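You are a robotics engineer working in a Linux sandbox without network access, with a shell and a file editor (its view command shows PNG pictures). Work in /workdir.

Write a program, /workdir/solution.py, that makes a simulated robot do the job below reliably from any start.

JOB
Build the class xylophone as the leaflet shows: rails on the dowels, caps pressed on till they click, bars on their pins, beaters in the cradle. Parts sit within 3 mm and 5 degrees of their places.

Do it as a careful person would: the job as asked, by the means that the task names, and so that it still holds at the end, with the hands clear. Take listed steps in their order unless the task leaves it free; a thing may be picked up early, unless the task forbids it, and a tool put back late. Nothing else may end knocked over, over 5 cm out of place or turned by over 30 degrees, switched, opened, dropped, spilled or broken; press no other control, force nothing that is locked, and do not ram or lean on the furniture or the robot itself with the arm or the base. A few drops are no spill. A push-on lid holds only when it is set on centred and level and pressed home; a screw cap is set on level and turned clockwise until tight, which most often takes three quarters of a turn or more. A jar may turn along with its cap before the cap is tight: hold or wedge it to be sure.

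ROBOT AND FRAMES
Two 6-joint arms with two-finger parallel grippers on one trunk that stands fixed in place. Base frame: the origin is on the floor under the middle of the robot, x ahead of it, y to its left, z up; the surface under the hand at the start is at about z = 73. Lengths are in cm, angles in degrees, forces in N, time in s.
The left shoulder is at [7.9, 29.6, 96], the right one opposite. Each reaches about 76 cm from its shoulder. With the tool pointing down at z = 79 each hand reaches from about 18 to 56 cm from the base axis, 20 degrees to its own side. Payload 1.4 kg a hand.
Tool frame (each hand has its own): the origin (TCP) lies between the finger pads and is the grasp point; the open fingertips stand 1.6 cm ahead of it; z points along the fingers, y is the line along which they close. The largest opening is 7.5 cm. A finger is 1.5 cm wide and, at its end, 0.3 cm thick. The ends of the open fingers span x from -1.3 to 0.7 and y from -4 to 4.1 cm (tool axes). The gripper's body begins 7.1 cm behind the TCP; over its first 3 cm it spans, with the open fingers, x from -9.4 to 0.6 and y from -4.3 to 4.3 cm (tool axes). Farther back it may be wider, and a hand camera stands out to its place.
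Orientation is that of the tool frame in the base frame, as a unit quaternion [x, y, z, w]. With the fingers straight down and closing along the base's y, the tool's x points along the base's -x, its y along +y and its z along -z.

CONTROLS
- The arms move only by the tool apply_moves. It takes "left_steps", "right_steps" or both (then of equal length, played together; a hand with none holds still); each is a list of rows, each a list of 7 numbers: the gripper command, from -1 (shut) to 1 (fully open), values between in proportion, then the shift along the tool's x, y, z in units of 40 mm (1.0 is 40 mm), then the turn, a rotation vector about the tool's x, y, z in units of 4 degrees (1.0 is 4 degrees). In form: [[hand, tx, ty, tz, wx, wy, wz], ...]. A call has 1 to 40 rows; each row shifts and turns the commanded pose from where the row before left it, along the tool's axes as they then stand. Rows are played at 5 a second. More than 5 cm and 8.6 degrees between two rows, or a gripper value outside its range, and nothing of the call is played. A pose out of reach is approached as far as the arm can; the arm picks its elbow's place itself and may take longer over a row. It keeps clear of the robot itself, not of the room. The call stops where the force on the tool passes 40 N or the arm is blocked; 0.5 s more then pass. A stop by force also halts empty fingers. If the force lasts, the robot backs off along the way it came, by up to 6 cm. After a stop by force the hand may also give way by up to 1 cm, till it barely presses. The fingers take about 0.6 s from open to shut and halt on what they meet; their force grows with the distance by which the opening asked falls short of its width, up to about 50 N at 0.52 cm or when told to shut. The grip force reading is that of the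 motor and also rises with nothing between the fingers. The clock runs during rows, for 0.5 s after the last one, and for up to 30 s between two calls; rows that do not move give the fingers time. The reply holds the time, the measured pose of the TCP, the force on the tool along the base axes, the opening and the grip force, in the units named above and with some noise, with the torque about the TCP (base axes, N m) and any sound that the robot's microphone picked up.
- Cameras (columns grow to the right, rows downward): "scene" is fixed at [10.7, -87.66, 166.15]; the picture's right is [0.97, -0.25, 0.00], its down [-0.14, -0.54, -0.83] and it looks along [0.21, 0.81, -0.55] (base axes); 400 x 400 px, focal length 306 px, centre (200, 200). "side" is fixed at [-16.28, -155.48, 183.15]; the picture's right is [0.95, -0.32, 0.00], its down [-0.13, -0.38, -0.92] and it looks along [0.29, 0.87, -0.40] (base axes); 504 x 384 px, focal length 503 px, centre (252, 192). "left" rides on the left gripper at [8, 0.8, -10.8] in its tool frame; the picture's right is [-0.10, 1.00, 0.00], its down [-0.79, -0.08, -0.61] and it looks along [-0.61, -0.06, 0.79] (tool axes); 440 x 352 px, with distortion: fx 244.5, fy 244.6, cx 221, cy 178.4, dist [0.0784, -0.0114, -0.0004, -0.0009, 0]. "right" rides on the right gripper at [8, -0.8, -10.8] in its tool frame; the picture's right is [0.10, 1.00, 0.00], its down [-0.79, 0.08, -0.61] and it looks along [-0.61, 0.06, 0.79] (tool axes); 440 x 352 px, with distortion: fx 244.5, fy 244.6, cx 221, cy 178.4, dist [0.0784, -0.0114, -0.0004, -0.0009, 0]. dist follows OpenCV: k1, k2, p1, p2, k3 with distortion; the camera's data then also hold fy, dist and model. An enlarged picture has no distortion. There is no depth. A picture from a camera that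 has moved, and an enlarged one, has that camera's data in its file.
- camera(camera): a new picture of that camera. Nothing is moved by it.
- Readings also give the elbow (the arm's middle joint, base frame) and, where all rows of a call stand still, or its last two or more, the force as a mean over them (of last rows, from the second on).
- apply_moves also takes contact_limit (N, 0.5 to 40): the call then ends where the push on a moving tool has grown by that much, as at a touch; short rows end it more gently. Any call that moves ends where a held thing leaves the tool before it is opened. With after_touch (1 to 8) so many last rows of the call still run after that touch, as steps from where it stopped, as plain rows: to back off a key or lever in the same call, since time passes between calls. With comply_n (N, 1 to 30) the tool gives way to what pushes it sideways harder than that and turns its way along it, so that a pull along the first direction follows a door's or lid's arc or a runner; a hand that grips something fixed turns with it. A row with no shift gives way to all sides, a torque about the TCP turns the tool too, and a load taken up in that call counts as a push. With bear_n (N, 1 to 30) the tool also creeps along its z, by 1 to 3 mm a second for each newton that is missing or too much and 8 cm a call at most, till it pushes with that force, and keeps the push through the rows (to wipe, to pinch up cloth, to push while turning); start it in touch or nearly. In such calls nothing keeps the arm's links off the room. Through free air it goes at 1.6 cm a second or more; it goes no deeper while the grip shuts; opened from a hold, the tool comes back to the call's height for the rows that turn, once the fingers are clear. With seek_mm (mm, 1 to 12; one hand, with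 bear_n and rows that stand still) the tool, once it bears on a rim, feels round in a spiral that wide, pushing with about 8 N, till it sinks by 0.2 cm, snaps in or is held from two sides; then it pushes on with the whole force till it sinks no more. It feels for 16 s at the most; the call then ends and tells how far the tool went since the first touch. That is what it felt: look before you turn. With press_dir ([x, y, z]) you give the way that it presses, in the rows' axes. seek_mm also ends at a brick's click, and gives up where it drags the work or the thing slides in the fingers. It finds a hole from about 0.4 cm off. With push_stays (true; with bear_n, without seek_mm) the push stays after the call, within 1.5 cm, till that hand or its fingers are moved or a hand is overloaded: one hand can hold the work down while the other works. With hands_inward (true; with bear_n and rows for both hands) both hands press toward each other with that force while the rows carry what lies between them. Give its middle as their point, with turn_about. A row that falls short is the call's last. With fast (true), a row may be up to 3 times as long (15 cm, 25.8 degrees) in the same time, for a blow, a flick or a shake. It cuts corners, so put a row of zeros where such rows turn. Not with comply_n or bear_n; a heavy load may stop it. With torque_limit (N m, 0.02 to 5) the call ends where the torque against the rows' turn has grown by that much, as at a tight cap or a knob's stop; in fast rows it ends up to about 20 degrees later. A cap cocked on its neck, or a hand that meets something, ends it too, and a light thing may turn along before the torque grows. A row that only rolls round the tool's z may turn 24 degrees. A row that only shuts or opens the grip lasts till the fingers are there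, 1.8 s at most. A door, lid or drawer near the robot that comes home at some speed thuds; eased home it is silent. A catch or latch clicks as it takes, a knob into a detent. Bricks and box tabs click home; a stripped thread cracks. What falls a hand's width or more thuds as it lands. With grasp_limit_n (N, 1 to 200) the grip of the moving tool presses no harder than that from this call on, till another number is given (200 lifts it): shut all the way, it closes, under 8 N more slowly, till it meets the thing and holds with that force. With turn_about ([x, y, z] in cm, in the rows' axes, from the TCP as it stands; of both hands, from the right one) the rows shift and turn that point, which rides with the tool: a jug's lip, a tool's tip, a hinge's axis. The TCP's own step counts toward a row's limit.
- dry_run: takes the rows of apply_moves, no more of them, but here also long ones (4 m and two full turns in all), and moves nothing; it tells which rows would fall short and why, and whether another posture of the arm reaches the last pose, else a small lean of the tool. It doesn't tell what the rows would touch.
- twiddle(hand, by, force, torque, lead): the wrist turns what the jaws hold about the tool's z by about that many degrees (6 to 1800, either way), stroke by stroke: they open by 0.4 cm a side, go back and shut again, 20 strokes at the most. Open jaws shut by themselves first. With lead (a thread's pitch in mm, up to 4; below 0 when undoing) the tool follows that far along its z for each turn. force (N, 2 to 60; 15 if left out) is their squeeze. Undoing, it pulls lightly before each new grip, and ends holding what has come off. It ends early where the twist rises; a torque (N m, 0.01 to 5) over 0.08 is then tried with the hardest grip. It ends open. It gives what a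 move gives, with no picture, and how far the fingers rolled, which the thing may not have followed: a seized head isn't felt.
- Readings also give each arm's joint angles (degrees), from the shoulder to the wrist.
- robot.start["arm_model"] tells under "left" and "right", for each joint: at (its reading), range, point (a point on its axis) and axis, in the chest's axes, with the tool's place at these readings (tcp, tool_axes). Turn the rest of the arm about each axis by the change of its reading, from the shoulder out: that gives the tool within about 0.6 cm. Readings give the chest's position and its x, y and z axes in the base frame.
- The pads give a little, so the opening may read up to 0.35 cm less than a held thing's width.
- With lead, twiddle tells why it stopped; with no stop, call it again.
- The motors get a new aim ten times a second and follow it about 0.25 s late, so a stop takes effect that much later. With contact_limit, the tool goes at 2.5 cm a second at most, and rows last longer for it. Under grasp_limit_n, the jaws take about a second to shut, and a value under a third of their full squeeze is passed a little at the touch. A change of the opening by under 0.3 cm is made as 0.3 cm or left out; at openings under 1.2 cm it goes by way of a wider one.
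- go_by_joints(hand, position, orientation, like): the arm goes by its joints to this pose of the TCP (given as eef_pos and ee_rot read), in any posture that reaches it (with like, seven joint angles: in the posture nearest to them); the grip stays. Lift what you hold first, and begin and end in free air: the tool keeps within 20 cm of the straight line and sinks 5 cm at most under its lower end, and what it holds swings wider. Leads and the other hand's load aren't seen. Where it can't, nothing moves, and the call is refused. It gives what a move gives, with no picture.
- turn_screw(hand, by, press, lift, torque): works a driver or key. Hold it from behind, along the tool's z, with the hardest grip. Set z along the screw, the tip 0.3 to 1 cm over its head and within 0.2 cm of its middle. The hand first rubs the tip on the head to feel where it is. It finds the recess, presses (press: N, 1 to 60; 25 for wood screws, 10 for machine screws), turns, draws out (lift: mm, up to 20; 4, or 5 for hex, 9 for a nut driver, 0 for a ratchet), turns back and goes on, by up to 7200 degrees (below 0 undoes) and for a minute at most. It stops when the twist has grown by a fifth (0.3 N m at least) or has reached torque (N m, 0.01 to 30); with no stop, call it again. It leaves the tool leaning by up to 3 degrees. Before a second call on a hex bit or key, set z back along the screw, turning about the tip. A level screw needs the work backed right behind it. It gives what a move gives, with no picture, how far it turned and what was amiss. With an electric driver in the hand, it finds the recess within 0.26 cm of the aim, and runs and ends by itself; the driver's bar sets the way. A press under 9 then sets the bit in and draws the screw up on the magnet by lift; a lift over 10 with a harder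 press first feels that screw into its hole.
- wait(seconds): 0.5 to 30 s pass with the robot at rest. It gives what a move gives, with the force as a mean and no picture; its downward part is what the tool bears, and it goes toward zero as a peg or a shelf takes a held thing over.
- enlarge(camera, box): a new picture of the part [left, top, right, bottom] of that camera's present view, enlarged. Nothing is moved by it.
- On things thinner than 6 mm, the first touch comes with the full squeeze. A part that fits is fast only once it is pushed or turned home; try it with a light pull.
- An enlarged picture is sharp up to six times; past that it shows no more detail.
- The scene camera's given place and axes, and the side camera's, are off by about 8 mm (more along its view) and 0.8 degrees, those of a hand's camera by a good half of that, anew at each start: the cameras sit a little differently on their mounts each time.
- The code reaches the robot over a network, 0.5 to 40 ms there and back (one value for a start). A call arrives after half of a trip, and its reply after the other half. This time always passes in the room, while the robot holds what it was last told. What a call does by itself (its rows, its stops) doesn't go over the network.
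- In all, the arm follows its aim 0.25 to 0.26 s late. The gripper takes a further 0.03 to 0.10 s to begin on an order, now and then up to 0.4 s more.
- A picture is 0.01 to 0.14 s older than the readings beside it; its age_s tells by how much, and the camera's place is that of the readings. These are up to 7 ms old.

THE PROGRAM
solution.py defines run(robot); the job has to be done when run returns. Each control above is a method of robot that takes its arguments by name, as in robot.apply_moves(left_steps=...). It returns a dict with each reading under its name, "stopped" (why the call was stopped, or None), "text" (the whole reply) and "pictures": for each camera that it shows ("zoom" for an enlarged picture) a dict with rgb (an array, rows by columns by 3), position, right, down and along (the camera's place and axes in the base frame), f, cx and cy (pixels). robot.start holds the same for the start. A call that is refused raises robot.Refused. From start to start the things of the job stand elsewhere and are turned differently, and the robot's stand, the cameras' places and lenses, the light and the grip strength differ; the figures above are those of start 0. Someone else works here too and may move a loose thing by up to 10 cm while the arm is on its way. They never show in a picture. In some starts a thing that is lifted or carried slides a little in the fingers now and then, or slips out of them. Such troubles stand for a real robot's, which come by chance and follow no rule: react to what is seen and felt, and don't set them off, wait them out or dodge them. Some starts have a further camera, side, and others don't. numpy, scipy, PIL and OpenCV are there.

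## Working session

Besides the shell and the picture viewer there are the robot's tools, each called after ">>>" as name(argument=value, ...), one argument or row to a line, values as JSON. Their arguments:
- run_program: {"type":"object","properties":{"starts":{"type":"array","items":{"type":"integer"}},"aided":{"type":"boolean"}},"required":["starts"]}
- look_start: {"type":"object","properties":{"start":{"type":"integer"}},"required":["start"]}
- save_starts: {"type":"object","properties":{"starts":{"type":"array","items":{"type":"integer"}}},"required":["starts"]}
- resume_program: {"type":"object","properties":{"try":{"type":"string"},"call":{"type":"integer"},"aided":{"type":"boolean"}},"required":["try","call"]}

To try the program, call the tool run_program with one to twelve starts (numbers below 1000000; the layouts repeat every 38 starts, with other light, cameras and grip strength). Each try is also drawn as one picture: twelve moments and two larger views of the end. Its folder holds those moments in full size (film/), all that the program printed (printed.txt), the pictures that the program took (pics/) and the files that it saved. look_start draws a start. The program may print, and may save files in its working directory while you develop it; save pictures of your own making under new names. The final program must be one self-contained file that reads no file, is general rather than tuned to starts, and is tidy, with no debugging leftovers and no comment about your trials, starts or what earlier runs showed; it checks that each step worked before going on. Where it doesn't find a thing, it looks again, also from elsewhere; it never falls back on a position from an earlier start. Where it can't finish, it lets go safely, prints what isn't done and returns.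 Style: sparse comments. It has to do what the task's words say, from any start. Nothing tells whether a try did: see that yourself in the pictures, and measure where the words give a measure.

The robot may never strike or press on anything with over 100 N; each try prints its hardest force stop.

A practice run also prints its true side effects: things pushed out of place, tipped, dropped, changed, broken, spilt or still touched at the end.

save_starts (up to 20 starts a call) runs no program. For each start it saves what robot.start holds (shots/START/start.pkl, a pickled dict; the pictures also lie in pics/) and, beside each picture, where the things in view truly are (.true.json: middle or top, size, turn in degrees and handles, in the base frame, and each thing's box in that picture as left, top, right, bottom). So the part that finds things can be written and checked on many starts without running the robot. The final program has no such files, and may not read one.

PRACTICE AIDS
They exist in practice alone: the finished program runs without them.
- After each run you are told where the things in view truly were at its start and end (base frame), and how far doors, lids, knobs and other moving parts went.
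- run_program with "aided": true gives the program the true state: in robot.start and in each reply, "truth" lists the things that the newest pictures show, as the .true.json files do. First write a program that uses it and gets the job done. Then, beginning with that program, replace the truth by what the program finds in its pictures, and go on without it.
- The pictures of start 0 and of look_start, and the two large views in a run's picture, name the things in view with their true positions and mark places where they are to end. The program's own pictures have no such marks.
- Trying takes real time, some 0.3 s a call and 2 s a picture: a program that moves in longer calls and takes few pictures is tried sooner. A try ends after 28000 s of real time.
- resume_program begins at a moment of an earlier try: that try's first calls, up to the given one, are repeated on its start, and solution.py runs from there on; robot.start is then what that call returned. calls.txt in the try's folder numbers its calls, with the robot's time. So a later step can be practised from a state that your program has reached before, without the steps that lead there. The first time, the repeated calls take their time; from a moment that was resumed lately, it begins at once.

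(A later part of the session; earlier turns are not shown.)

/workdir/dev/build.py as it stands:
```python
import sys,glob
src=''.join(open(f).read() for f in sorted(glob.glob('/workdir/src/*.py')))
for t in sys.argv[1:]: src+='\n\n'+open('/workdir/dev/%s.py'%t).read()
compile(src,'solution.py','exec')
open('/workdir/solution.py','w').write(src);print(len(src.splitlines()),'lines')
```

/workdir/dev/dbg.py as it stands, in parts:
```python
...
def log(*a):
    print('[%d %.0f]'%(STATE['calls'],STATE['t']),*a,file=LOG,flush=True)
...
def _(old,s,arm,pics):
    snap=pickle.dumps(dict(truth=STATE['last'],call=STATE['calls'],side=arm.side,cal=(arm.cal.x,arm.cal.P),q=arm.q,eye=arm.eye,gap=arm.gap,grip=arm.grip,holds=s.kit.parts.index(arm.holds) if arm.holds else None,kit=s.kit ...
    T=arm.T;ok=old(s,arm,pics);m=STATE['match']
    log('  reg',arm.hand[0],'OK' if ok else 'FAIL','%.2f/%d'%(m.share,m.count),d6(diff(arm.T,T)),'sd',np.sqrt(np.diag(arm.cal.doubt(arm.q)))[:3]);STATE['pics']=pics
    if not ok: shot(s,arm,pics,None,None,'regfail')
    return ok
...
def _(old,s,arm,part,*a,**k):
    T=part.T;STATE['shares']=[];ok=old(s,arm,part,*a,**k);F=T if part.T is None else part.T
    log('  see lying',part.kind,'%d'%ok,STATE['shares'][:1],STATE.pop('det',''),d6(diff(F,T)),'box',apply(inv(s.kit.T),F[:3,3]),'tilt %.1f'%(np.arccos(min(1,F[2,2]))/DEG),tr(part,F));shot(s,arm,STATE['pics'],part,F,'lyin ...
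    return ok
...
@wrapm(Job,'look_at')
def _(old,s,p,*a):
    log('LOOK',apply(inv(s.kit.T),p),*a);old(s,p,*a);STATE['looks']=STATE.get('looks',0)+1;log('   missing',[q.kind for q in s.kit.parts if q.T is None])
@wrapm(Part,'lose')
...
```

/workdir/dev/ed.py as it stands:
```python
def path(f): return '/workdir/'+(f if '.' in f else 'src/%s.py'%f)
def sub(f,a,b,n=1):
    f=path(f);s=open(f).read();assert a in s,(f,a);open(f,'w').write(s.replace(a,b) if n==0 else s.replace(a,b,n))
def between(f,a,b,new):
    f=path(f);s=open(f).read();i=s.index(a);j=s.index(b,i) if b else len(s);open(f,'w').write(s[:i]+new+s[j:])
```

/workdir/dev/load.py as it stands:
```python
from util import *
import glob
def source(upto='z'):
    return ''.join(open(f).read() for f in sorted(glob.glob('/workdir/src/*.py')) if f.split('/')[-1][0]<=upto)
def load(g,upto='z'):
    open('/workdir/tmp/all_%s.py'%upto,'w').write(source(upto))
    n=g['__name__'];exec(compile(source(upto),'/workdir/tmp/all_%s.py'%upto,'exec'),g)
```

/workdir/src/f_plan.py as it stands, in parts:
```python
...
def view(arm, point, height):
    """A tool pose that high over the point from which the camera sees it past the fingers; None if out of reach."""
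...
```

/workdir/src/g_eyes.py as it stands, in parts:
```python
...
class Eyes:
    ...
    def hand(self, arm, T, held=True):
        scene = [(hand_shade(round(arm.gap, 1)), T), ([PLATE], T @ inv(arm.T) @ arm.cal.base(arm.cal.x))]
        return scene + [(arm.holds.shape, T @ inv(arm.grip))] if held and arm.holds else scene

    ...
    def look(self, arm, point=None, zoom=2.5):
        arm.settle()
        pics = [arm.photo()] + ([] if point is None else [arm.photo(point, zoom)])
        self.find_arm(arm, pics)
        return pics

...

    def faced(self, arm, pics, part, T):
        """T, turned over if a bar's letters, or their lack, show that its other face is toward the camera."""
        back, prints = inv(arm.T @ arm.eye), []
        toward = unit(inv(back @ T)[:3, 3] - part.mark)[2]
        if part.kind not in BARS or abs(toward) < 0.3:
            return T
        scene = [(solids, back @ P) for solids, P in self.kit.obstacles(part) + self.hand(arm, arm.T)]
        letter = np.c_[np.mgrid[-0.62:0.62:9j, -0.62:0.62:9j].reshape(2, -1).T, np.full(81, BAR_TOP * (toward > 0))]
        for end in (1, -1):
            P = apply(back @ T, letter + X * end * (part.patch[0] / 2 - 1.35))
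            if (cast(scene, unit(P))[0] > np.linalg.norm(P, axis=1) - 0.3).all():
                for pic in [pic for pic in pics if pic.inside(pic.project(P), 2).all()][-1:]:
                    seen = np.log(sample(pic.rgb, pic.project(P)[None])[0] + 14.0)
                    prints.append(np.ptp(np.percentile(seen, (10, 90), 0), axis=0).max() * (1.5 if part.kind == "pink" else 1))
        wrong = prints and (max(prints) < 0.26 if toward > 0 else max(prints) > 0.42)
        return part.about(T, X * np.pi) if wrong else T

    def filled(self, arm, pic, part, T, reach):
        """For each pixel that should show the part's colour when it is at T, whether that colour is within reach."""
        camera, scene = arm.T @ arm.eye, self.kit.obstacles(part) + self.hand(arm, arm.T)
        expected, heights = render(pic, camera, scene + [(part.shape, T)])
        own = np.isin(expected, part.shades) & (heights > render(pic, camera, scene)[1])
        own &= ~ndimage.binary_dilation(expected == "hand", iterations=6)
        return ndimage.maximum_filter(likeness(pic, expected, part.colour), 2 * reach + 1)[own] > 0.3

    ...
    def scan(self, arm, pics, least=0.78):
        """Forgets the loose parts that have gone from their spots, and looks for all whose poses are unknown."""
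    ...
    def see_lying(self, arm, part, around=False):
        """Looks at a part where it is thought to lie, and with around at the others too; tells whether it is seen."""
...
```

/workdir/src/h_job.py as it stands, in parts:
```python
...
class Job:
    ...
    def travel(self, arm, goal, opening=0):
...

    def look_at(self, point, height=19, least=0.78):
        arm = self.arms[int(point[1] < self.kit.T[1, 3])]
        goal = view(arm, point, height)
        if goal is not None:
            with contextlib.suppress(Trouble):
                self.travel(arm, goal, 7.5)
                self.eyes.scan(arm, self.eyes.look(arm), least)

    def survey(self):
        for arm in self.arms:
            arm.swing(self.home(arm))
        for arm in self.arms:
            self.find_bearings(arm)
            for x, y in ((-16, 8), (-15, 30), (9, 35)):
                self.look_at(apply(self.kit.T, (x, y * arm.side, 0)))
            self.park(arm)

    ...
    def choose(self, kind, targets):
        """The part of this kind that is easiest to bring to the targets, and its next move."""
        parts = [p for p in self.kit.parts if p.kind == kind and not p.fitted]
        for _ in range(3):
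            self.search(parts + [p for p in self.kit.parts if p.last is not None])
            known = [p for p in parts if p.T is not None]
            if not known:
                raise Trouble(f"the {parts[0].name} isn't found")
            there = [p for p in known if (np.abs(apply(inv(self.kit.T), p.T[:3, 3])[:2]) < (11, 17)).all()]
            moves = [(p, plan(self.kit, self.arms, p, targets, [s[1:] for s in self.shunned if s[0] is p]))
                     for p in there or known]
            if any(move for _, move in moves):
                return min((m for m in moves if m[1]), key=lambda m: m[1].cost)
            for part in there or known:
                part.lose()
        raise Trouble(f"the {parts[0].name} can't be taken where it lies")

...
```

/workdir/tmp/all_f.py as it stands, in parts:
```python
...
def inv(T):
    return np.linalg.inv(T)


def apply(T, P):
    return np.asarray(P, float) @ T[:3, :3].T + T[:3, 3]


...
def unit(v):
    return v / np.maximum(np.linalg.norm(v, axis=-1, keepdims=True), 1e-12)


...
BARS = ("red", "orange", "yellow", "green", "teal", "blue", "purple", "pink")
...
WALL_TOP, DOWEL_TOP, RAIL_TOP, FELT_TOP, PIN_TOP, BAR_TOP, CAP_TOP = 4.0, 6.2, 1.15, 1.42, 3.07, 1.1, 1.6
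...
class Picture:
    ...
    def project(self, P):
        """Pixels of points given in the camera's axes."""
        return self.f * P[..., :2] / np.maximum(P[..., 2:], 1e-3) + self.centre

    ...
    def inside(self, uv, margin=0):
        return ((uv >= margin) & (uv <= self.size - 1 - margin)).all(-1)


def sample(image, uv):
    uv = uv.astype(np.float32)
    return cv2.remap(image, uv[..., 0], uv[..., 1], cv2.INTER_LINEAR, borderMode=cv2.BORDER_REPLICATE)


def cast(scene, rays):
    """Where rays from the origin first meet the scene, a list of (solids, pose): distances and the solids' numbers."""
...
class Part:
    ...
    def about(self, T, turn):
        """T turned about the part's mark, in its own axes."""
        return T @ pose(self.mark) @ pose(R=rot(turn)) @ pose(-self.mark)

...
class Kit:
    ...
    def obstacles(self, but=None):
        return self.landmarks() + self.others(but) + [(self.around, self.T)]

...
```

```bash
cd /workdir/tmp; grep -E 'PICK|SET|detect|see lying|TROUBLE' mock3/log.txt | awk -F'[][ ]' '$2>315 && $2<430' | cut -c1-200; echo; grep -E 'PICK|SET|detect|see lying|TROUBLE|fingers 0' mock9/log.txt | awk -F'[][ ]' '$2<480' | grep -vE 'detect (red|ora|yel|gre|tea|blu|pur|pin|bea|cap)' | cut -c1-200 | head -50; ls mock3/*det_red* mock9/*rail* | head -30
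```

```text
[321 253] PICK red left at [26.59 17.49 75.44] up [-0.  1.  0.] pitch 5 yaw 20 cost 6.0 open 1.1+1.5 to [32.   23.44 75.15] up [0.   0.77 0.64] cpu 1
[328 262]   detect red 0.92 box [-13.47  24.45   1.29] up [-0.  1. -0.] 
[328 262]   see lying red 1 [0.92]  [-0.05 -0.04  0.05] [-0.12  0.04  0.3 ] box [-13.47  24.45   1.29] tilt 90.0 
[337 267]   see lying red 1 [0.93]  [-0.01  0.04  0.05] [-0.03  0.01 -0.07] box [-13.48  24.48   1.34] tilt 90.1 
[339 270] SET red [-8.   30.44  0.95]
[358 287]   detect red 0.98 box [-7.85 30.01  1.11] up [ 0.  0. -1.] 
[358 287] PICK red left at [32.15 23.01 75.31] up [ 0.  0. -1.] pitch 10 yaw -1 cost 12.5 open 2.5+1.5 to [31.48 20.   75.3 ] up [ 0.  0. -1.] cpu 9
[364 291]   detect red 1.01 box [-7.86 30.04  1.1 ] up [ 0.  0. -1.] 
[364 291]   see lying red 1 [1.0]  [-0.01  0.03 -0.01] [0.   0.23 0.1 ] box [-7.86 30.04  1.1 ] tilt 179.8 
[373 297]   see lying red 1 [1.0]  [-0.04 -0.04 -0.01] [ 0.04  0.04 -0.15] box [-7.9  29.99  1.1 ] tilt 179.7 
[375 299] SET red [-8.52 27.    1.1 ]
[391 319]   detect red 0.98 box [-8.38 27.08  1.1 ] up [-0. -0. -1.] 
[391 319] PICK red left at [31.62 20.08 75.3 ] up [-0. -0. -1.] pitch 50 yaw -90 cost 14.4 open 2.5+1.5 to [32.51 23.08 82.57] up [0.98 0.   0.17] cpu 3
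[397 326]   detect red 1.00 box [-8.43 27.11  1.13] up [ 0. -0. -1.] 
[397 326]   see lying red 1 [0.99]  [-0.05  0.03  0.03] [0.12 0.   0.23] box [-8.43 27.11  1.13] tilt 179.9 
[406 332]   see lying red 1 [0.87]  [-0.    0.05 -0.01] [0.06 0.03 0.07] box [-8.43 27.16  1.12] tilt 179.8 
[408 334] SET red [-7.49 30.08  8.37]
[424 357]   detect red 1.00 box [-10.86  24.11   0.02] up [-0. -0.  1.] 
[424 357] PICK red left at [29.14 17.11 74.22] up [-0. -0.  1.] pitch 15 yaw -119 cost 0.3 open 2.5+1.5 to [44.24  4.2  79.62] up [0. 0. 1.] cpu 2

[17 5]   detect rail 0.67 box [-14.67  -0.04  -0.02] up [ 0. -0.  1.] 
[41 21]   detect rail 0.69 box [-14.67   0.02   0.01] up [0. 0. 1.] 
[84 69]   detect rail 0.58 box [-13.06   6.29   0.9 ] up [ 0.  1. -0.] 
[89 76]   detect rail 0.64 box [-14.6   -2.47  -0.  ] up [-0. -0.  1.] 
[94 84]   detect rail 0.80 box [-14.65  -0.03   0.02] up [-0.  0.  1.] 
[184 228]   detect rail 0.76 box [-14.62  -3.34   1.24] up [-0. -0.  1.] 
[184 228] PICK rail right at [32.88 -7.34 75.44] up [-0. -0.  1.] pitch 20 yaw -0 cost 1.3 open 3.6+1.0 to [55.75 -4.   78.2 ] up [0. 0. 1.] cpu 0
[190 233]   see lying rail 0 [0.49]  [0. 0. 0.] [0. 0. 0.] box [-14.62  -3.34   1.24] tilt 0.1 
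[190 233] TROUBLE the rail isn't where it was
[283 344]   detect rail 0.74 box [-16.86  -3.22   1.75] up [ 0.  1. -0.] 
[283 344] PICK rail right at [30.64 -7.22 75.95] up [ 0.  1. -0.] pitch 10 yaw 90 cost 6.1 open 1.4+1.0 to [51.82 -4.   79.29] up [ 0.    0.98 -0.17] cpu 19
[289 350]   detect rail 0.64 box [-16.84  -4.48   1.73] up [-0.  1. -0.] 
[289 350]   see lying rail 1 [0.71]  [ 0.02 -0.12 -0.03] [-0.09  0.24  0.01] box [-16.84  -3.35   1.72] tilt 90.3 
[298 355]   detect rail 0.56 box [-16.82  -4.64   1.73] up [-0.  1. -0.] 
[298 355]   see lying rail 1 [0.61]  [ 0.01  0.09 -0.01] [-0.03  0.1   0.11] box [-16.83  -3.26   1.7 ] tilt 90.4 
[299 356]   fingers 0.00 -> 1.33
[300 358] SET rail [4.32 0.   5.09]
[318 389]   detect rail 0.70 box [ 4.7  -0.33  4.88] up [ 0. -1. -0.] 
[324 400]   detect rail 0.80 box [ 4.9  -3.31  5.29] up [ 0.   -0.91 -0.42] 
[324 400] PICK rail right at [52.4  -7.31 79.49] up [ 0.   -0.91 -0.42] pitch 0 yaw -90 cost 6.2 open 1.9+1.0 to [51.66 -4.   79.29] up [ 0.   -0.98 -0.17] cpu 7
[330 406]   detect rail 0.60 box [  4.69 -14.29   3.39] up [ 0.03 -1.   -0.01] 
[330 406]   see lying rail 0 [0.4]  [0. 0. 0.] [0. 0. 0.] box [ 4.9  -3.31  5.29] tilt 115.0 
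[330 406] TROUBLE the rail isn't where it was
[341 418]   detect rail 0.72 box [ 4.84 -0.11  5.34] up [ 0.   -0.91 -0.42] 
[346 428]   detect rail 0.68 box [ 4.71 -0.3   4.88] up [ 0. -1. -0.] 
[351 437]   detect rail 0.90 box [ 4.67 -0.34  4.93] up [-0. -1.  0.] 
[351 437] PICK rail right at [52.17 -4.34 79.13] up [-0. -1.  0.] pitch -10 yaw -90 cost 5.9 open 1.4+1.0 to [51.82 -4.   79.29] up [ 0.   -0.98 -0.17] cpu 11
[357 444]   detect rail 0.98 box [ 4.64 -0.25  4.92] up [-0. -1. -0.] 
[357 444]   see lying rail 1 [0.98]  [-0.03  0.09 -0.  ] [ 0.02 -0.16  0.12] box [ 4.64 -0.25  4.92] tilt 90.1 
[365 449]   see lying rail 1 [1.0]  [ 0.   -0.07  0.01] [-0.12 -0.09 -0.11] box [ 4.64 -0.32  4.93] tilt 90.2 
[366 449]   fingers 0.00 -> 1.33
[367 451] SET rail [4.32 0.   5.09]
[383 472]   detect rail 0.89 box [ 4.62 -3.39  4.92] up [ 0. -1. -0.] 
[383 472] PICK rail right at [52.12 -7.39 79.12] up [ 0. -1. -0.] pitch -10 yaw -90 cost 5.8 open 1.4+1.0 to [51.82 -4.   79.29] up [ 0.   -0.98 -0.17] cpu 4
[390 484]   detect rail 0.98 box [ 4.61 -0.23  4.93] up [ 0. -1. -0.] 
[390 484]   see lying rail 1 [0.98]  [-0.03 -0.05  0.02] [ 0.01 -0.06 -0.09] box [ 4.59 -3.44  4.94] tilt 90.1 
[399 489]   see lying rail 1 [1.0]  [-0.02  0.06 -0.  ] [-0.12 -0.13  0.12] box [ 4.57 -3.37  4.94] tilt 90.2 
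[400 490]   fingers 0.00 -> 1.33
[401 492] SET rail [4.32 0.   5.09]
[417 512]   detect rail 0.88 box [ 4.61 -0.21  4.92] up [-0. -1.  0.] 
[417 512] PICK rail right at [52.11 -4.21 79.12] up [-0. -1.  0.] pitch -5 yaw -90 cost 6.3 open 1.4+1.0 to [51.82 -4.   79.29] up [ 0.   -0.98 -0.17] cpu 4
[424 525]   detect rail 0.98 box [ 4.59 -0.25  4.91] up [-0. -1. -0.] 
[424 525]   see lying rail 1 [0.98]  [-0.02 -0.04 -0.  ] [ 0.02 -0.1   0.  ] box [ 4.59 -0.25  4.91] tilt 90.1 
[432 529]   see lying rail 1 [1.0]  [-0.02  0.1   0.02] [ 0.02 -0.1   0.15] box [ 4.57 -0.15  4.93] tilt 90.2 
[433 530]   fingers 0.00 -> 1.33
[434 532] SET rail [4.32 0.   5.09]
[450 553]   detect rail 0.88 box [ 4.63 -0.23  4.89] up [ 0. -1. -0.] 
[450 553] PICK rail right at [52.13 -4.23 79.09] up [ 0. -1. -0.] pitch 15 yaw 90 cost 6.3 open 1.4+1.0 to [51.82 -4.   79.29] up [ 0.   -0.98 -0.17] cpu 4
[457 566]   detect rail 0.98 box [ 4.6  -0.24  4.93] up [-0. -1. -0.] 
[457 566]   see lying rail 1 [0.98]  [-0.03 -0.01  0.04] [-0.1   0.03 -0.01] box [ 4.6  -0.24  4.93] tilt 90.0 
mock3/v0328_det_red.jpg
mock3/v0358_det_red.jpg
mock3/v0364_det_red.jpg
mock3/v0391_det_red.jpg
mock3/v0397_det_red.jpg
mock3/v0424_det_red.jpg
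mock9/v0084_det_rail.jpg
mock9/v0089_det_rail.jpg
mock9/v0094_det_rail.jpg
mock9/v0184_det_rail.jpg
mock9/v0190_lying_rail.jpg
mock9/v0283_det_rail.jpg
mock9/v0289_det_rail.jpg
mock9/v0289_lying_rail.jpg
mock9/v0298_det_rail.jpg
mock9/v0298_lying_rail.jpg
mock9/v0306_held_rail.jpg
mock9/v0318_det_rail.jpg
mock9/v0324_det_rail.jpg
mock9/v0330_det_rail.jpg
mock9/v0330_lying_rail.jpg
mock9/v0341_det_rail.jpg
mock9/v0346_det_rail.jpg
mock9/v0351_det_rail.jpg
mock9/v0357_det_rail.jpg
mock9/v0357_lying_rail.jpg
mock9/v0365_lying_rail.jpg
mock9/v0372_held_rail.jpg
mock9/v0383_det_rail.jpg
mock9/v0390_det_rail.jpg
```

```bash
cd /workdir/dev; cat > e.py <<'E'
from ed import *
between('g_eyes','    def faced(','    def filled(','''    def faced(self, arm, pics, part, T):
        """T, or for a bar T turned over: as its letters or their lack show, else as it was thought to lie."""
        if part.kind not in BARS:
            return T
        if part.T is not None and T[:3, 2] @ part.T[:3, 2] < -0.5:
            T = part.about(T, X * np.pi)
        back, prints = inv(arm.T @ arm.eye), []
        toward = unit(inv(back @ T)[:3, 3] - part.mark)[2]
        scene = [(solids, back @ P) for solids, P in self.kit.obstacles(part) + self.hand(arm, arm.T)]
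        letter = np.c_[np.mgrid[-0.62:0.62:9j, -0.62:0.62:9j].reshape(2, -1).T, np.full(81, BAR_TOP * (toward > 0))]
        for end in (1, -1) * bool(abs(toward) > 0.3):
            P = apply(back @ T, letter + X * end * (part.patch[0] / 2 - 1.35))
            if (cast(scene, unit(P))[0] > np.linalg.norm(P, axis=1) - 0.3).all():
                for pic in [pic for pic in pics if pic.inside(pic.project(P), 2).all()][-1:]:
                    seen = np.log(sample(pic.rgb, pic.project(P)[None])[0] + 14.0)
                    prints.append(np.ptp(np.percentile(seen, (10, 90), 0), axis=0).max() * (1.5 if part.kind == "pink" else 1))
        wrong = prints and (max(prints) < 0.26 if toward > 0 else max(prints) > 0.42)
        return part.about(T, X * np.pi) if wrong else T

''')
between('h_job','    def look_at(','    def survey(','''    def look_at(self, point, height=19, least=0.78, part=None):
        """Looks at the point from above: for all that is missing, or closely at one part."""
        arm = self.arms[int(point[1] < self.kit.T[1, 3])]
        goal = view(arm, point, height)
        if goal is not None:
            with contextlib.suppress(Trouble):
                self.travel(arm, goal, 7.5)
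                if part:
                    self.eyes.see_lying(arm, part, around=True)
                else:
                    self.eyes.scan(arm, self.eyes.look(arm), least)

    def read_letters(self, part):
        """Looks at a bar that stands on its edge from both sides, to tell its top from its underside."""
        for side in (1, -1):
            if part.kind in BARS and part.T is not None and abs(part.T[2, 1]) > 0.7:
                self.look_at(apply(part.T, part.mark) + side * 11 * unit(part.T[:3, 2] * (1, 1, 0)), 14, part=part)

''')
sub('h_job','''            known = [p for p in parts if p.T is not None]
''','''            self.read_letters(parts[0])
            known = [p for p in parts if p.T is not None]
''')
sub('dev/dbg.py',"""def _(old,s,p,*a):
    log('LOOK',apply(inv(s.kit.T),p),*a);old(s,p,*a)""","""def _(old,s,p,*a,**k):
    log('LOOK',apply(inv(s.kit.T),p),*a);old(s,p,*a,**k)""")
E
python3 e.py; python3 build.py dbg; (time python3 mock.py 3 "put(6,-14,26,20,X,90);put(7,-15,-27,100,X,-90)" > ../tmp/m1.txt 2>&1 & python3 mock.py 9 "put(2,-14,26,20,Y,90);put(3,-15,-27,100,Y,180)" > ../tmp/m2.txt 2>&1; wait) 2>&1 | grep real; cat ../tmp/m1.txt ../tmp/m2.txt | cut -c1-900; cd ../runs; for s in 184 189; do grep -nE 'PICK|TROUBLE|LOSE' 026_start$s/log.txt | tail -32 | head -12 | cut -c1-150; done
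```

```text
1904 lines
real	2m50.277s
MOCK settles red [-0.  0.  1.]
MOCK settles orange [0. 0. 1.]
rai@53 rai@99 cap@143 cap@184 cap@224 cap@264 [271 cap has moved] red@315 set50 lose red ora@409 set50 lose orange yel@503 gre@547 tea@593 blu@637 pur@681 pin@726 set0 bea@799 bea@843 | looks 12 real 169
not in place: []
MOCK settles cap [-1.  0. -0.]
MOCK settles cap [-0. -0.  1.]
MOCK settles cap [ 0. -0.  1.]
rai@84 rai@130 cap@174 set0 cap@243 [251 cap has moved] cap@293 [300 cap has moved] set112 lose cap set20 lose cap cap@411 set20 lose cap red@486 ora@531 yel@576 gre@622 [629 green bar has moved] tea@676 blu@722 set0 pur@797 pin@842 set0 bea@916 bea@959 | looks 16 real 268
not in place: []
170:[61 73] PICK rail right at [ 35.9  -15.02  74.2 ] pitch 25 yaw -0 cost 2.0 open 1.0 to [ 58.75 -15.    78.2 ]
202:[104 113] PICK rail right at [ 31.9  -15.01  74.19] pitch 15 yaw -0 cost 0.4 open 1.0 to [ 50.73 -15.    78.2 ]
235:[148 155] PICK cap left at [31.19  4.39 74.21] pitch 35 yaw 15 cost 4.2 open 1.5 to [59.73  0.7  79.35]
274:[198 215] PICK cap right at [ 45.55 -45.67  74.2 ] pitch 20 yaw -90 cost 1.1 open 1.5 to [ 57.78 -30.7   79.35]
311:[247 270] PICK cap left at [38.24 15.69 74.21] pitch 20 yaw -15 cost 0.8 open 1.5 to [49.75  0.7  79.35]
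316:[255 282] TROUBLE the cap has moved
318:[257 286] PICK cap left at [34.68 21.25 74.48] pitch 20 yaw 0 cost 0.7 open 1.5 to [49.75  0.7  79.35]
353:[301 328] PICK cap right at [ 34.37 -37.19  74.2 ] pitch 10 yaw 90 cost 0.1 open 1.5 to [ 51.7  -30.7   79.35]
390:[349 387] PICK red right at [ 58.88 -43.75  74.2 ] pitch 30 yaw 9 cost 3.1 open 1.5 to [54.74 -3.8  79.62]
417:[387 422] PICK orange left at [53.18 15.6  74.2 ] pitch 35 yaw 0 cost 4.6 open 1.5 to [54.74 -7.   79.62]
432:[407 451] TROUBLE stopped in row 18 (left hand): the held thing left the tool; the commanded pose is now the measured one
434:[408 452] LOSE orange
4506:[1323 1688] LOSE pink
4508:[1323 1688] LOSE pink
4509:[1323 1688] TROUBLE the pink bar isn't where it was
4522:[1338 1713] PICK pink right at [40.13 11.68 74.19] pitch 30 yaw 84 cost 2.6 open 1.0 to [57.24 -6.7  79.62]
4527:[1345 1727] LOSE pink
4528:[1345 1727] TROUBLE the pink bar isn't where it was
4597:[1435 1872] PICK pink right at [40.17 11.93 74.19] pitch 30 yaw 85 cost 2.6 open 1.0 to [57.24 -6.7  79.62]
4602:[1442 1886] LOSE pink
4604:[1442 1886] LOSE pink
4605:[1442 1886] TROUBLE the pink bar isn't where it was
4618:[1457 1911] PICK pink right at [40.14 11.67 74.19] pitch 30 yaw 85 cost 2.6 open 1.0 to [57.24 -6.7  79.62]
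4623:[1464 1925] LOSE pink
```

>>> run_program(
  starts=[241,247,255,228,257,252,256,184,189],
  aided=true,
)

```text
start 241: the program ran to its end; ended at 1140 s after 578 calls; force stops 0; side effects: none; picture: runs/028_start241/film.png
truly, at the start (base frame, cm): pinned felt rail middle [19.7, -16.4, 73.4], turned -90.0 degrees; pinned felt rail middle [27.5, -5.0, 75.7], turned -95.0 degrees; red note bar middle [46.7, -36.6, 74.7], turned -90.0 degrees; orange note bar middle [46.7, 19.5, 74.7], turned -90.0 degrees; yellow note bar middle [46.7, -46.4, 74.7], turned -90.0 degrees; green note bar middle [46.7, 9.7, 74.7], turned -90.0 degrees; teal note bar middle [30.2, -44.4, 74.7], turned 89.0 degrees; blue note bar middle [46.7, 24.4, 74.7], turned -90.0 degrees; purple note bar middle [46.7, -41.5, 74.7], turned -90.0 degrees; pink note bar middle [46.7, 14.6, 74.7], turned -90.0 degrees; xylophone beater middle [44.9, 29.2, 76.1], turned 91.0 degrees; xylophone beater middle [44.8, -51.2, 76.1], turned 91.0 degrees; black dowel cap middle [32.1, 20.6, 75.0], turned -45.0 degrees; black dowel cap middle [31.2, 24.5, 75.0], turned 10.0 degrees; black dowel cap middle [29.0, -31.5, 75.0], turned 54.0 degrees; black dowel cap middle [29.5, -35.7, 75.0], turned 66.0 degrees
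truly, at the end (base frame, cm): pinned felt rail middle [19.7, -16.4, 73.4], turned -90.0 degrees; pinned felt rail middle [52.1, -11.0, 79.7], turned -94.0 degrees; red note bar middle [46.7, -36.6, 74.7], turned -90.0 degrees; orange note bar middle [46.7, 19.5, 74.7], turned -90.0 degrees; yellow note bar middle [46.7, -46.4, 74.7], turned -90.0 degrees; green note bar middle [46.7, 9.7, 74.7], turned -90.0 degrees; teal note bar middle [30.2, -44.4, 74.7], turned 89.0 degrees; blue note bar middle [46.7, 24.4, 74.7], turned -90.0 degrees; purple note bar middle [46.7, -41.5, 74.7], turned -90.0 degrees; pink note bar middle [46.7, 14.6, 74.7], turned -90.0 degrees; xylophone beater middle [44.9, 29.2, 76.1], turned 91.0 degrees; xylophone beater middle [44.8, -51.2, 76.1], turned 91.0 degrees; black dowel cap middle [32.1, 20.6, 75.0], turned -45.0 degrees; black dowel cap middle [31.2, 24.5, 75.0], turned 10.0 degrees; black dowel cap middle [29.5, -35.7, 75.0], turned 66.0 degrees; black power plug middle [59.0, -38.0, 73.6], turned 0.0 degrees
Not finished: the rail isn't found. Still to be fitted: rail, cap, cap, cap, cap, red bar, orange bar, yellow bar, green bar, teal bar, blue bar, purple bar, pink bar, beater, beater.
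rai@210 rai@417 [577 rail isn't found] | looks 102 real 936

start 247: the program ran to its end; ended at 1267 s after 1044 calls; force stops 0; side effects: none; picture: runs/028_start247/film.png
truly, at the start (base frame, cm): pinned felt rail middle [35.3, -11.0, 75.7], turned -90.0 degrees; pinned felt rail middle [39.3, -11.0, 75.7], turned -90.0 degrees; red note bar middle [56.7, -36.6, 74.7], turned -90.0 degrees; orange note bar middle [56.7, 19.5, 74.7], turned -90.0 degrees; yellow note bar middle [56.7, -46.4, 74.7], turned -90.0 degrees; green note bar middle [56.7, 9.7, 74.7], turned -90.0 degrees; teal note bar middle [56.7, -31.7, 74.7], turned -90.0 degrees; blue note bar middle [56.7, 24.4, 74.7], turned -90.0 degrees; purple note bar middle [56.7, -41.5, 74.7], turned -90.0 degrees; pink note bar middle [56.7, 14.6, 74.7], turned -90.0 degrees; xylophone beater middle [54.9, 29.2, 76.1], turned 91.0 degrees; xylophone beater middle [54.8, -51.2, 76.1], turned 91.0 degrees; black dowel cap middle [47.7, 24.2, 75.0], turned 164.0 degrees; black dowel cap middle [37.8, 20.9, 75.0], turned -88.0 degrees; black dowel cap middle [44.4, -46.6, 75.0], turned 142.0 degrees; black dowel cap middle [67.9, -42.2, 73.8], turned 140.0 degrees
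truly, at the end (base frame, cm): pinned felt rail middle [62.1, -11.0, 79.7], turned -94.0 degrees; pinned felt rail middle [54.1, -11.0, 79.7], turned -87.0 degrees; red note bar middle [58.2, 0.2, 80.2], turned -91.0 degrees; orange note bar middle [58.1, -2.9, 80.2], turned -91.0 degrees; yellow note bar middle [58.1, -6.1, 80.2], turned -90.0 degrees; green note bar middle [58.2, -9.3, 80.2], turned -90.0 degrees; teal note bar middle [58.2, -12.5, 80.2], turned -90.0 degrees; blue note bar middle [58.0, -15.7, 80.2], turned -90.0 degrees; purple note bar middle [58.1, -18.9, 80.2], turned -90.0 degrees; pink note bar middle [58.1, -22.2, 80.2], turned 90.0 degrees; xylophone beater middle [47.8, -11.8, 76.9], turned 0.0 degrees; xylophone beater middle [44.6, -11.8, 76.9], turned 0.0 degrees; black dowel cap middle [63.1, 4.6, 80.2], turned 139.0 degrees; black dowel cap middle [53.2, 4.6, 80.2], turned -93.0 degrees; black dowel cap middle [61.1, -26.7, 80.2], turned 133.0 degrees; black dowel cap middle [55.1, -26.7, 80.2], turned 96.0 degrees
rai@55 rai@98 cap@160 lose cap [181 fingers didn't close on cap] [240 stopped in row 5 (left hand): arm was blocked;] cap@243 cap@288 cap@338 set90 lose cap set20 lose cap red@458 ora@500 set0 [547 stopped in row 5 (right hand): held thing left] lose orange yel@599 gre@642 set0 tea@714 blu@756 set0 pur@829 pin@873 set0 bea@951 bea@997 | looks 10 real 1430

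start 255: the program ran to its end; ended at 542 s after 355 calls; force stops 0; side effects: none; picture: runs/028_start255/film.png
truly, at the start (base frame, cm): pinned felt rail middle [35.3, -6.0, 75.7], turned -90.0 degrees; pinned felt rail middle [39.3, -6.0, 75.7], turned -90.0 degrees; red note bar middle [49.3, -32.3, 74.7], turned -90.0 degrees; orange note bar middle [56.7, 24.5, 74.7], turned -90.0 degrees; yellow note bar middle [56.7, -41.4, 74.7], turned -90.0 degrees; green note bar middle [56.7, 14.7, 74.7], turned -90.0 degrees; teal note bar middle [56.7, -26.7, 74.7], turned -90.0 degrees; blue note bar middle [38.3, 27.0, 74.7], turned -116.0 degrees; purple note bar middle [53.6, -37.0, 74.7], turned 85.0 degrees; pink note bar middle [56.7, 19.6, 74.7], turned -90.0 degrees; xylophone beater middle [54.9, 34.2, 76.1], turned 91.0 degrees; xylophone beater middle [54.8, -46.2, 76.1], turned 91.0 degrees; black dowel cap middle [46.9, 17.0, 75.0], turned -103.0 degrees; black dowel cap middle [45.4, -42.4, 75.0], turned 53.0 degrees; black dowel cap middle [33.9, -32.0, 75.0], turned 71.0 degrees; xylophone work board middle [49.6, -6.0, 74.8], turned -90.0 degrees
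truly, at the end (base frame, cm): pinned felt rail middle [54.1, -6.0, 79.7], turned -86.0 degrees; pinned felt rail middle [62.0, -6.0, 79.7], turned -93.0 degrees; red note bar middle [49.3, -32.3, 74.7], turned -90.0 degrees; orange note bar middle [56.7, 24.5, 74.7], turned -90.0 degrees; yellow note bar middle [56.7, -41.4, 74.7], turned -90.0 degrees; green note bar middle [56.7, 14.7, 74.7], turned -90.0 degrees; teal note bar middle [56.7, -26.7, 74.7], turned -90.0 degrees; blue note bar middle [38.3, 27.0, 74.7], turned -116.0 degrees; purple note bar middle [53.6, -37.0, 74.7], turned 85.0 degrees; pink note bar middle [56.7, 19.6, 74.7], turned -90.0 degrees; xylophone beater middle [54.9, 34.2, 76.1], turned 91.0 degrees; xylophone beater middle [54.8, -46.2, 76.1], turned 91.0 degrees; black dowel cap middle [63.0, 9.7, 80.2], turned -23.0 degrees; black dowel cap middle [70.0, 18.5, 73.8], turned 118.0 degrees
Not finished: the cap can't be taken where it lies. Still to be fitted: cap, red bar, orange bar, yellow bar, green bar, teal bar, blue bar, purple bar, pink bar, beater, beater.
rai@70 rai@111 cap@158 cap@205 [213 cap has moved] cap@264 set0 cap@343 lose cap lose cap lose cap [354 cap can't be taken where it lies] | looks 10 real 722

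start 228: the program ran to its end; ended at 1755 s after 1368 calls; force stops 0; side effects: none; picture: runs/028_start228/film.png
truly, at the start (base frame, cm): pinned felt rail middle [22.5, 14.3, 75.6], turned 98.0 degrees; pinned felt rail middle [29.3, -1.0, 75.7], turned -90.0 degrees; red note bar middle [46.7, -26.6, 74.7], turned -90.0 degrees; orange note bar middle [46.7, 29.5, 74.7], turned -90.0 degrees; yellow note bar middle [46.7, -36.4, 74.7], turned -90.0 degrees; green note bar middle [46.7, 19.7, 74.7], turned -90.0 degrees; teal note bar middle [46.7, -21.7, 74.7], turned -90.0 degrees; blue note bar middle [47.9, 33.9, 74.7], turned 93.0 degrees; purple note bar middle [46.7, -31.5, 74.7], turned -90.0 degrees; pink note bar middle [45.1, 24.3, 74.7], turned 84.0 degrees; xylophone beater middle [44.9, 39.2, 76.1], turned 91.0 degrees; xylophone beater middle [44.8, -41.2, 76.1], turned 91.0 degrees; black dowel cap middle [30.7, 23.9, 75.0], turned 81.0 degrees; black dowel cap middle [29.4, 27.0, 75.0], turned -72.0 degrees; black dowel cap middle [28.0, -26.1, 75.0], turned 169.0 degrees; black dowel cap middle [33.0, -37.4, 75.0], turned 25.0 degrees
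truly, at the end (base frame, cm): pinned felt rail middle [44.0, -0.9, 79.7], turned 93.0 degrees; pinned felt rail middle [52.0, -0.9, 79.7], turned -94.0 degrees; red note bar middle [48.1, 10.3, 80.2], turned -90.0 degrees; orange note bar middle [48.2, 7.2, 80.2], turned -90.0 degrees; yellow note bar middle [48.0, 4.0, 80.2], turned -90.0 degrees; green note bar middle [48.1, 0.8, 80.2], turned -90.0 degrees; teal note bar middle [48.2, -2.4, 80.2], turned -90.0 degrees; blue note bar middle [48.2, -5.6, 80.2], turned 90.0 degrees; purple note bar middle [48.0, -8.8, 80.2], turned -90.0 degrees; pink note bar middle [48.1, -12.2, 80.2], turned -90.0 degrees; xylophone beater middle [37.9, -1.7, 76.9], turned 0.0 degrees; xylophone beater middle [34.6, -2.0, 76.9], turned 180.0 degrees; black dowel cap middle [53.1, 14.7, 80.2], turned 102.0 degrees; black dowel cap middle [43.1, 14.7, 80.2], turned 148.0 degrees; black power lead middle [61.1, -39.2, 73.3]; purple patch lead middle [61.1, 38.0, 73.3]
rai@54 set0 rai@133 set0 cap@208 lose cap cap@260 cap@313 cap@358 red@406 ora@451 yel@500 gre@542 tea@586 blu@629 pur@676 pin@723 set0 bea@796 bea@841 set2 lose beater [878 beater isn't where it was] lose beater [962 beater isn't where it was] lose beater [1063 beater isn't where it was] lose beater [1162 beater isn't where it was] lose beater [1245 beater isn't where it was] | looks 105 real 1716

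start 257: the program ran to its end; ended at 2414 s after 1636 calls; force stops 0; side effects: none; picture: runs/028_start257/film.png
truly, at the start (base frame, cm): pinned felt rail middle [22.1, -29.0, 75.5], turned -97.0 degrees; pinned felt rail middle [29.3, -6.0, 75.7], turned -90.0 degrees; red note bar middle [46.7, -31.6, 74.7], turned -90.0 degrees; orange note bar middle [46.7, 24.5, 74.7], turned -90.0 degrees; yellow note bar middle [46.7, -41.4, 74.7], turned -90.0 degrees; green note bar middle [24.7, 20.3, 74.7], turned -14.0 degrees; teal note bar middle [46.7, -26.7, 74.7], turned -90.0 degrees; blue note bar middle [46.7, 29.4, 74.7], turned -90.0 degrees; purple note bar middle [46.7, -36.5, 74.7], turned -90.0 degrees; pink note bar middle [49.5, 15.7, 74.7], turned -81.0 degrees; xylophone beater middle [44.9, 34.2, 76.1], turned 91.0 degrees; xylophone beater middle [44.8, -46.2, 76.1], turned 91.0 degrees; black dowel cap middle [31.7, 28.4, 75.0], turned -9.0 degrees; black dowel cap middle [37.9, 16.0, 75.0], turned 132.0 degrees; black dowel cap middle [24.7, -9.3, 75.0], turned -12.0 degrees; black dowel cap middle [29.1, -37.0, 75.0], turned 36.0 degrees
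truly, at the end (base frame, cm): pinned felt rail middle [44.1, -5.9, 79.7], turned -87.0 degrees; pinned felt rail middle [52.1, -6.0, 79.7], turned -94.0 degrees; red note bar middle [48.3, 5.2, 80.2], turned -90.0 degrees; orange note bar middle [48.3, 2.1, 80.2], turned -91.0 degrees; yellow note bar middle [48.1, -1.1, 80.2], turned -91.0 degrees; green note bar middle [48.2, -4.3, 80.2], turned -91.0 degrees; teal note bar middle [48.2, -7.5, 80.2], turned -91.0 degrees; blue note bar middle [48.1, -10.6, 80.2], turned 89.0 degrees; purple note bar middle [48.1, -13.9, 80.2], turned -91.0 degrees; pink note bar middle [48.2, -17.2, 80.2], turned 90.0 degrees; xylophone beater middle [37.9, -6.6, 76.9], turned 0.0 degrees; xylophone beater middle [34.7, -6.8, 76.9], turned 180.0 degrees; black dowel cap middle [53.1, 9.6, 80.2], turned -8.0 degrees; black dowel cap middle [43.2, 9.7, 80.2], turned 142.0 degrees; black dowel cap middle [45.1, -21.7, 80.2], turned -147.0 degrees; black dowel cap middle [51.1, -21.7, 80.2], turned 7.0 degrees
rai@212 rai@371 [377 rail has moved] lose rail [471 rail has moved] lose rail [562 rail has moved] lose rail [653 rail has moved] [661 rail has moved] lose rail [752 rail has moved] lose rail [838 rail has moved] set0 cap@920 cap@971 cap@1018 cap@1067 red@1114 [1116 right hand fell short at row 16 (row 16: arm w] ora@1178 yel@1225 gre@1269 tea@1312 blu@1356 set0 pur@1429 pin@1470 set0 bea@1541 bea@1588 | looks 157 real 2244

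start 252: the program ran to its end; ended at 1135 s after 974 calls; force stops 0; side effects: none; picture: runs/028_start252/film.png
truly, at the start (base frame, cm): pinned felt rail middle [30.3, 4.0, 75.7], turned -90.0 degrees; pinned felt rail middle [26.3, -7.4, 74.5], turned 88.0 degrees; red note bar middle [51.7, -21.6, 74.7], turned -90.0 degrees; orange note bar middle [35.8, 41.0, 74.7], turned -8.0 degrees; yellow note bar middle [51.7, -31.4, 74.7], turned -90.0 degrees; green note bar middle [51.7, 24.7, 74.7], turned -90.0 degrees; teal note bar middle [51.7, -16.7, 74.7], turned -90.0 degrees; blue note bar middle [51.7, 39.4, 74.7], turned -90.0 degrees; purple note bar middle [51.7, -26.5, 74.7], turned -90.0 degrees; pink note bar middle [58.5, 29.3, 74.7], turned -88.0 degrees; xylophone beater middle [49.9, 44.2, 76.1], turned 91.0 degrees; xylophone beater middle [49.8, -36.2, 76.1], turned 91.0 degrees; black dowel cap middle [35.2, -28.5, 75.0], turned -91.0 degrees; black dowel cap middle [33.9, -17.9, 75.0], turned 109.0 degrees; black power lead middle [66.1, -34.2, 73.3]
truly, at the end (base frame, cm): pinned felt rail middle [57.0, 4.1, 79.7], turned -93.0 degrees; pinned felt rail middle [49.1, 4.1, 79.7], turned -86.0 degrees; red note bar middle [53.1, 15.3, 80.2], turned 90.0 degrees; orange note bar middle [52.9, 12.2, 80.2], turned -90.0 degrees; yellow note bar middle [53.2, 8.9, 80.2], turned 89.0 degrees; green note bar middle [53.0, 5.8, 80.2], turned -90.0 degrees; teal note bar middle [53.2, 2.6, 80.2], turned -90.0 degrees; blue note bar middle [53.1, -0.6, 80.2], turned -90.0 degrees; purple note bar middle [53.1, -3.8, 80.2], turned -90.0 degrees; pink note bar middle [53.1, -7.1, 80.2], turned 90.0 degrees;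 xylophone beater middle [42.8, 3.1, 76.9], turned 0.0 degrees; xylophone beater middle [39.8, 3.4, 76.9], turned 0.0 degrees; purple jack plug middle [64.0, 32.2, 73.6], turned 180.0 degrees; purple patch lead middle [66.1, 43.0, 73.3]
rai@58 set0 rai@132 cap@177 cap@223 cap@270 cap@328 red@374 set0 [407 red bar has moved] ora@451 yel@494 set0 gre@564 tea@608 blu@662 pur@716 pin@759 set0 bea@828 [845 beater has moved] [853 beater has moved] bea@896 set2 | looks 6 real 1294

start 256: the program ran to its end; ended at 935 s after 848 calls; force stops 0; side effects: none; picture: runs/028_start256/film.png
truly, at the start (base frame, cm): pinned felt rail middle [24.7, -8.9, 75.7], turned 89.0 degrees; pinned felt rail middle [29.3, -16.0, 75.7], turned -90.0 degrees; red note bar middle [46.7, -41.6, 74.7], turned -90.0 degrees; orange note bar middle [29.5, 18.8, 74.7], turned -85.0 degrees; yellow note bar middle [46.7, -51.4, 74.7], turned -90.0 degrees; green note bar middle [46.7, 4.7, 74.7], turned -90.0 degrees; teal note bar middle [46.7, -36.7, 74.7], turned -90.0 degrees; blue note bar middle [48.9, 28.5, 73.5], turned -88.0 degrees; purple note bar middle [46.7, -46.5, 74.7], turned -90.0 degrees; pink note bar middle [46.7, 9.6, 74.7], turned -90.0 degrees; xylophone beater middle [44.9, 24.2, 76.1], turned 91.0 degrees; xylophone beater middle [44.8, -56.2, 76.1], turned 91.0 degrees; black dowel cap middle [29.4, 5.2, 75.0], turned -16.0 degrees; black dowel cap middle [55.8, 10.8, 75.0], turned 34.0 degrees; black dowel cap middle [36.1, -47.9, 75.0], turned 11.0 degrees; black dowel cap middle [29.4, -39.6, 75.0], turned -34.0 degrees
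truly, at the end (base frame, cm): pinned felt rail middle [44.1, -15.9, 79.7], turned 93.0 degrees; pinned felt rail middle [52.0, -16.0, 79.7], turned -94.0 degrees; red note bar middle [48.1, -4.6, 80.2], turned -90.0 degrees; orange note bar middle [48.1, -7.8, 80.2], turned -90.0 degrees; yellow note bar middle [48.2, -11.1, 80.2], turned -91.0 degrees; green note bar middle [48.2, -14.2, 80.2], turned -90.0 degrees; teal note bar middle [48.1, -17.4, 80.2], turned -90.0 degrees; blue note bar middle [48.1, -20.6, 80.2], turned 90.0 degrees; purple note bar middle [48.1, -23.9, 80.2], turned -91.0 degrees; pink note bar middle [48.1, -27.2, 80.2], turned -90.0 degrees; xylophone beater middle [34.8, -17.0, 76.9], turned 0.0 degrees; xylophone beater middle [37.9, -16.7, 76.9], turned 0.0 degrees; black dowel cap middle [45.0, -31.7, 80.2], turned -144.0 degrees; black dowel cap middle [53.1, -0.4, 80.2], turned -3.0 degrees; black dowel cap middle [43.1, -0.3, 80.2], turned -15.0 degrees; black dowel cap middle [51.1, -31.7, 80.2], turned 169.0 degrees
rai@53 rai@111 cap@155 cap@201 cap@254 cap@301 red@345 ora@390 set0 yel@464 gre@510 tea@556 blu@599 set0 pur@673 pin@717 bea@761 bea@802 | looks 6 real 1072

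start 184: the program ran to its end; ended at 1151 s after 982 calls; force stops 0; side effects: none; picture: runs/028_start184/film.png
truly, at the start (base frame, cm): pinned felt rail middle [35.3, -11.0, 75.7], turned -90.0 degrees; pinned felt rail middle [39.3, -11.0, 75.7], turned -90.0 degrees; red note bar middle [62.0, -39.6, 74.7], turned -81.0 degrees; orange note bar middle [56.7, 19.5, 74.7], turned -90.0 degrees; yellow note bar middle [56.7, -46.4, 74.7], turned -90.0 degrees; green note bar middle [56.7, 9.7, 74.7], turned -90.0 degrees; teal note bar middle [50.7, -31.8, 74.7], turned 82.0 degrees; blue note bar middle [56.7, 24.4, 74.7], turned -90.0 degrees; purple note bar middle [37.9, -44.7, 74.7], turned -62.0 degrees; pink note bar middle [56.7, 14.6, 74.7], turned -90.0 degrees; xylophone beater middle [54.9, 29.2, 76.1], turned 91.0 degrees; xylophone beater middle [54.8, -51.2, 76.1], turned 91.0 degrees; black dowel cap middle [41.7, 19.8, 75.0], turned 71.0 degrees; black dowel cap middle [34.6, 8.4, 75.0], turned -46.0 degrees; black dowel cap middle [48.9, -41.6, 75.0], turned -12.0 degrees; black dowel cap middle [37.8, -33.2, 75.0], turned -38.0 degrees
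truly, at the end (base frame, cm): pinned felt rail middle [62.1, -11.0, 79.7], turned -94.0 degrees; pinned felt rail middle [54.0, -11.0, 79.7], turned -87.0 degrees; red note bar middle [58.1, 0.3, 80.2], turned -91.0 degrees; orange note bar middle [58.2, -2.9, 80.2], turned -90.0 degrees; yellow note bar middle [58.1, -6.1, 80.2], turned -90.0 degrees; green note bar middle [58.0, -9.3, 80.2], turned -91.0 degrees; teal note bar middle [58.0, -12.5, 80.2], turned 90.0 degrees; blue note bar middle [58.0, -15.7, 80.2], turned 89.0 degrees; purple note bar middle [58.0, -18.8, 80.2], turned -90.0 degrees; pink note bar middle [58.0, -22.2, 80.2], turned -90.0 degrees; xylophone beater middle [47.8, -11.7, 76.9], turned 0.0 degrees; xylophone beater middle [44.6, -11.9, 76.9], turned 0.0 degrees; black dowel cap middle [53.2, 4.6, 80.2], turned 43.0 degrees; black dowel cap middle [63.1, 4.6, 80.2], turned -88.0 degrees; black dowel cap middle [61.1, -26.7, 80.2], turned 47.0 degrees; black dowel cap middle [55.1, -26.7, 80.2], turned 59.0 degrees
rai@52 rai@97 [118 rail isn't seen between fingers] set0 lose rail cap@198 cap@246 cap@301 cap@350 red@397 ora@437 [455 stopped in row 4 (left hand): held thing left ] lose orange yel@503 gre@546 set0 tea@621 blu@665 set0 [710 stopped in row 1 (right hand): held thing left] lose blue pur@765 pin@809 set0 bea@893 bea@937 | looks 9 real 1290

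start 189: the program ran to its end; ended at 1145 s after 1010 calls; force stops 0; side effects: none; picture: runs/028_start189/film.png
truly, at the start (base frame, cm): pinned felt rail middle [35.3, 4.0, 75.7], turned -90.0 degrees; pinned felt rail middle [39.3, 4.0, 75.7], turned -90.0 degrees; red note bar middle [56.7, -21.6, 74.7], turned -90.0 degrees; orange note bar middle [56.7, 34.5, 74.7], turned -90.0 degrees; yellow note bar middle [56.7, -31.4, 74.7], turned -90.0 degrees; green note bar middle [56.7, 24.7, 74.7], turned -90.0 degrees; teal note bar middle [36.0, -25.9, 74.7], turned 134.0 degrees; blue note bar middle [56.7, 39.4, 74.7], turned -90.0 degrees; purple note bar middle [56.7, -26.5, 74.7], turned -90.0 degrees; pink note bar middle [56.7, 29.6, 74.7], turned -90.0 degrees; xylophone beater middle [54.9, 44.2, 76.1], turned 91.0 degrees; xylophone beater middle [54.8, -36.2, 76.1], turned 91.0 degrees; black dowel cap middle [48.3, 48.4, 73.8], turned -164.0 degrees; black dowel cap middle [45.7, 33.3, 75.0], turned -163.0 degrees; black dowel cap middle [44.9, -20.2, 75.0], turned -159.0 degrees; black dowel cap middle [52.1, -16.4, 75.0], turned 177.0 degrees
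truly, at the end (base frame, cm): pinned felt rail middle [54.1, 4.1, 79.7], turned -87.0 degrees; pinned felt rail middle [62.1, 4.0, 79.7], turned -94.0 degrees; red note bar middle [58.2, 15.3, 80.2], turned 90.0 degrees; orange note bar middle [58.2, 12.2, 80.2], turned -91.0 degrees; yellow note bar middle [58.2, 8.9, 80.2], turned 89.0 degrees; green note bar middle [58.2, 5.6, 80.2], turned -92.0 degrees; teal note bar middle [58.2, 2.5, 80.2], turned 89.0 degrees; blue note bar middle [58.2, -0.8, 80.2], turned -93.0 degrees; purple note bar middle [58.1, -3.8, 80.2], turned -91.0 degrees; pink note bar middle [58.1, -7.2, 80.2], turned 90.0 degrees; xylophone beater middle [48.0, 3.2, 76.9], turned 0.0 degrees; xylophone beater middle [44.6, 3.3, 76.9], turned 0.0 degrees; black dowel cap middle [53.2, 19.7, 80.2], turned 96.0 degrees; black dowel cap middle [63.1, 19.7, 80.2], turned -169.0 degrees; black dowel cap middle [61.2, -11.7, 80.2], turned 174.0 degrees
rai@55 rai@104 cap@151 cap@198 cap@243 cap@289 [311 cap isn't seen between fingers] set0 [348 cap isn't seen between fingers] set0 [384 cap isn't seen between fingers] set0 red@445 set0 ora@516 yel@558 set0 gre@628 tea@670 blu@719 pur@763 pin@804 set0 bea@876 [890 fingers don't get down around beater] bea@931 set2 | looks 6 real 1291
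```

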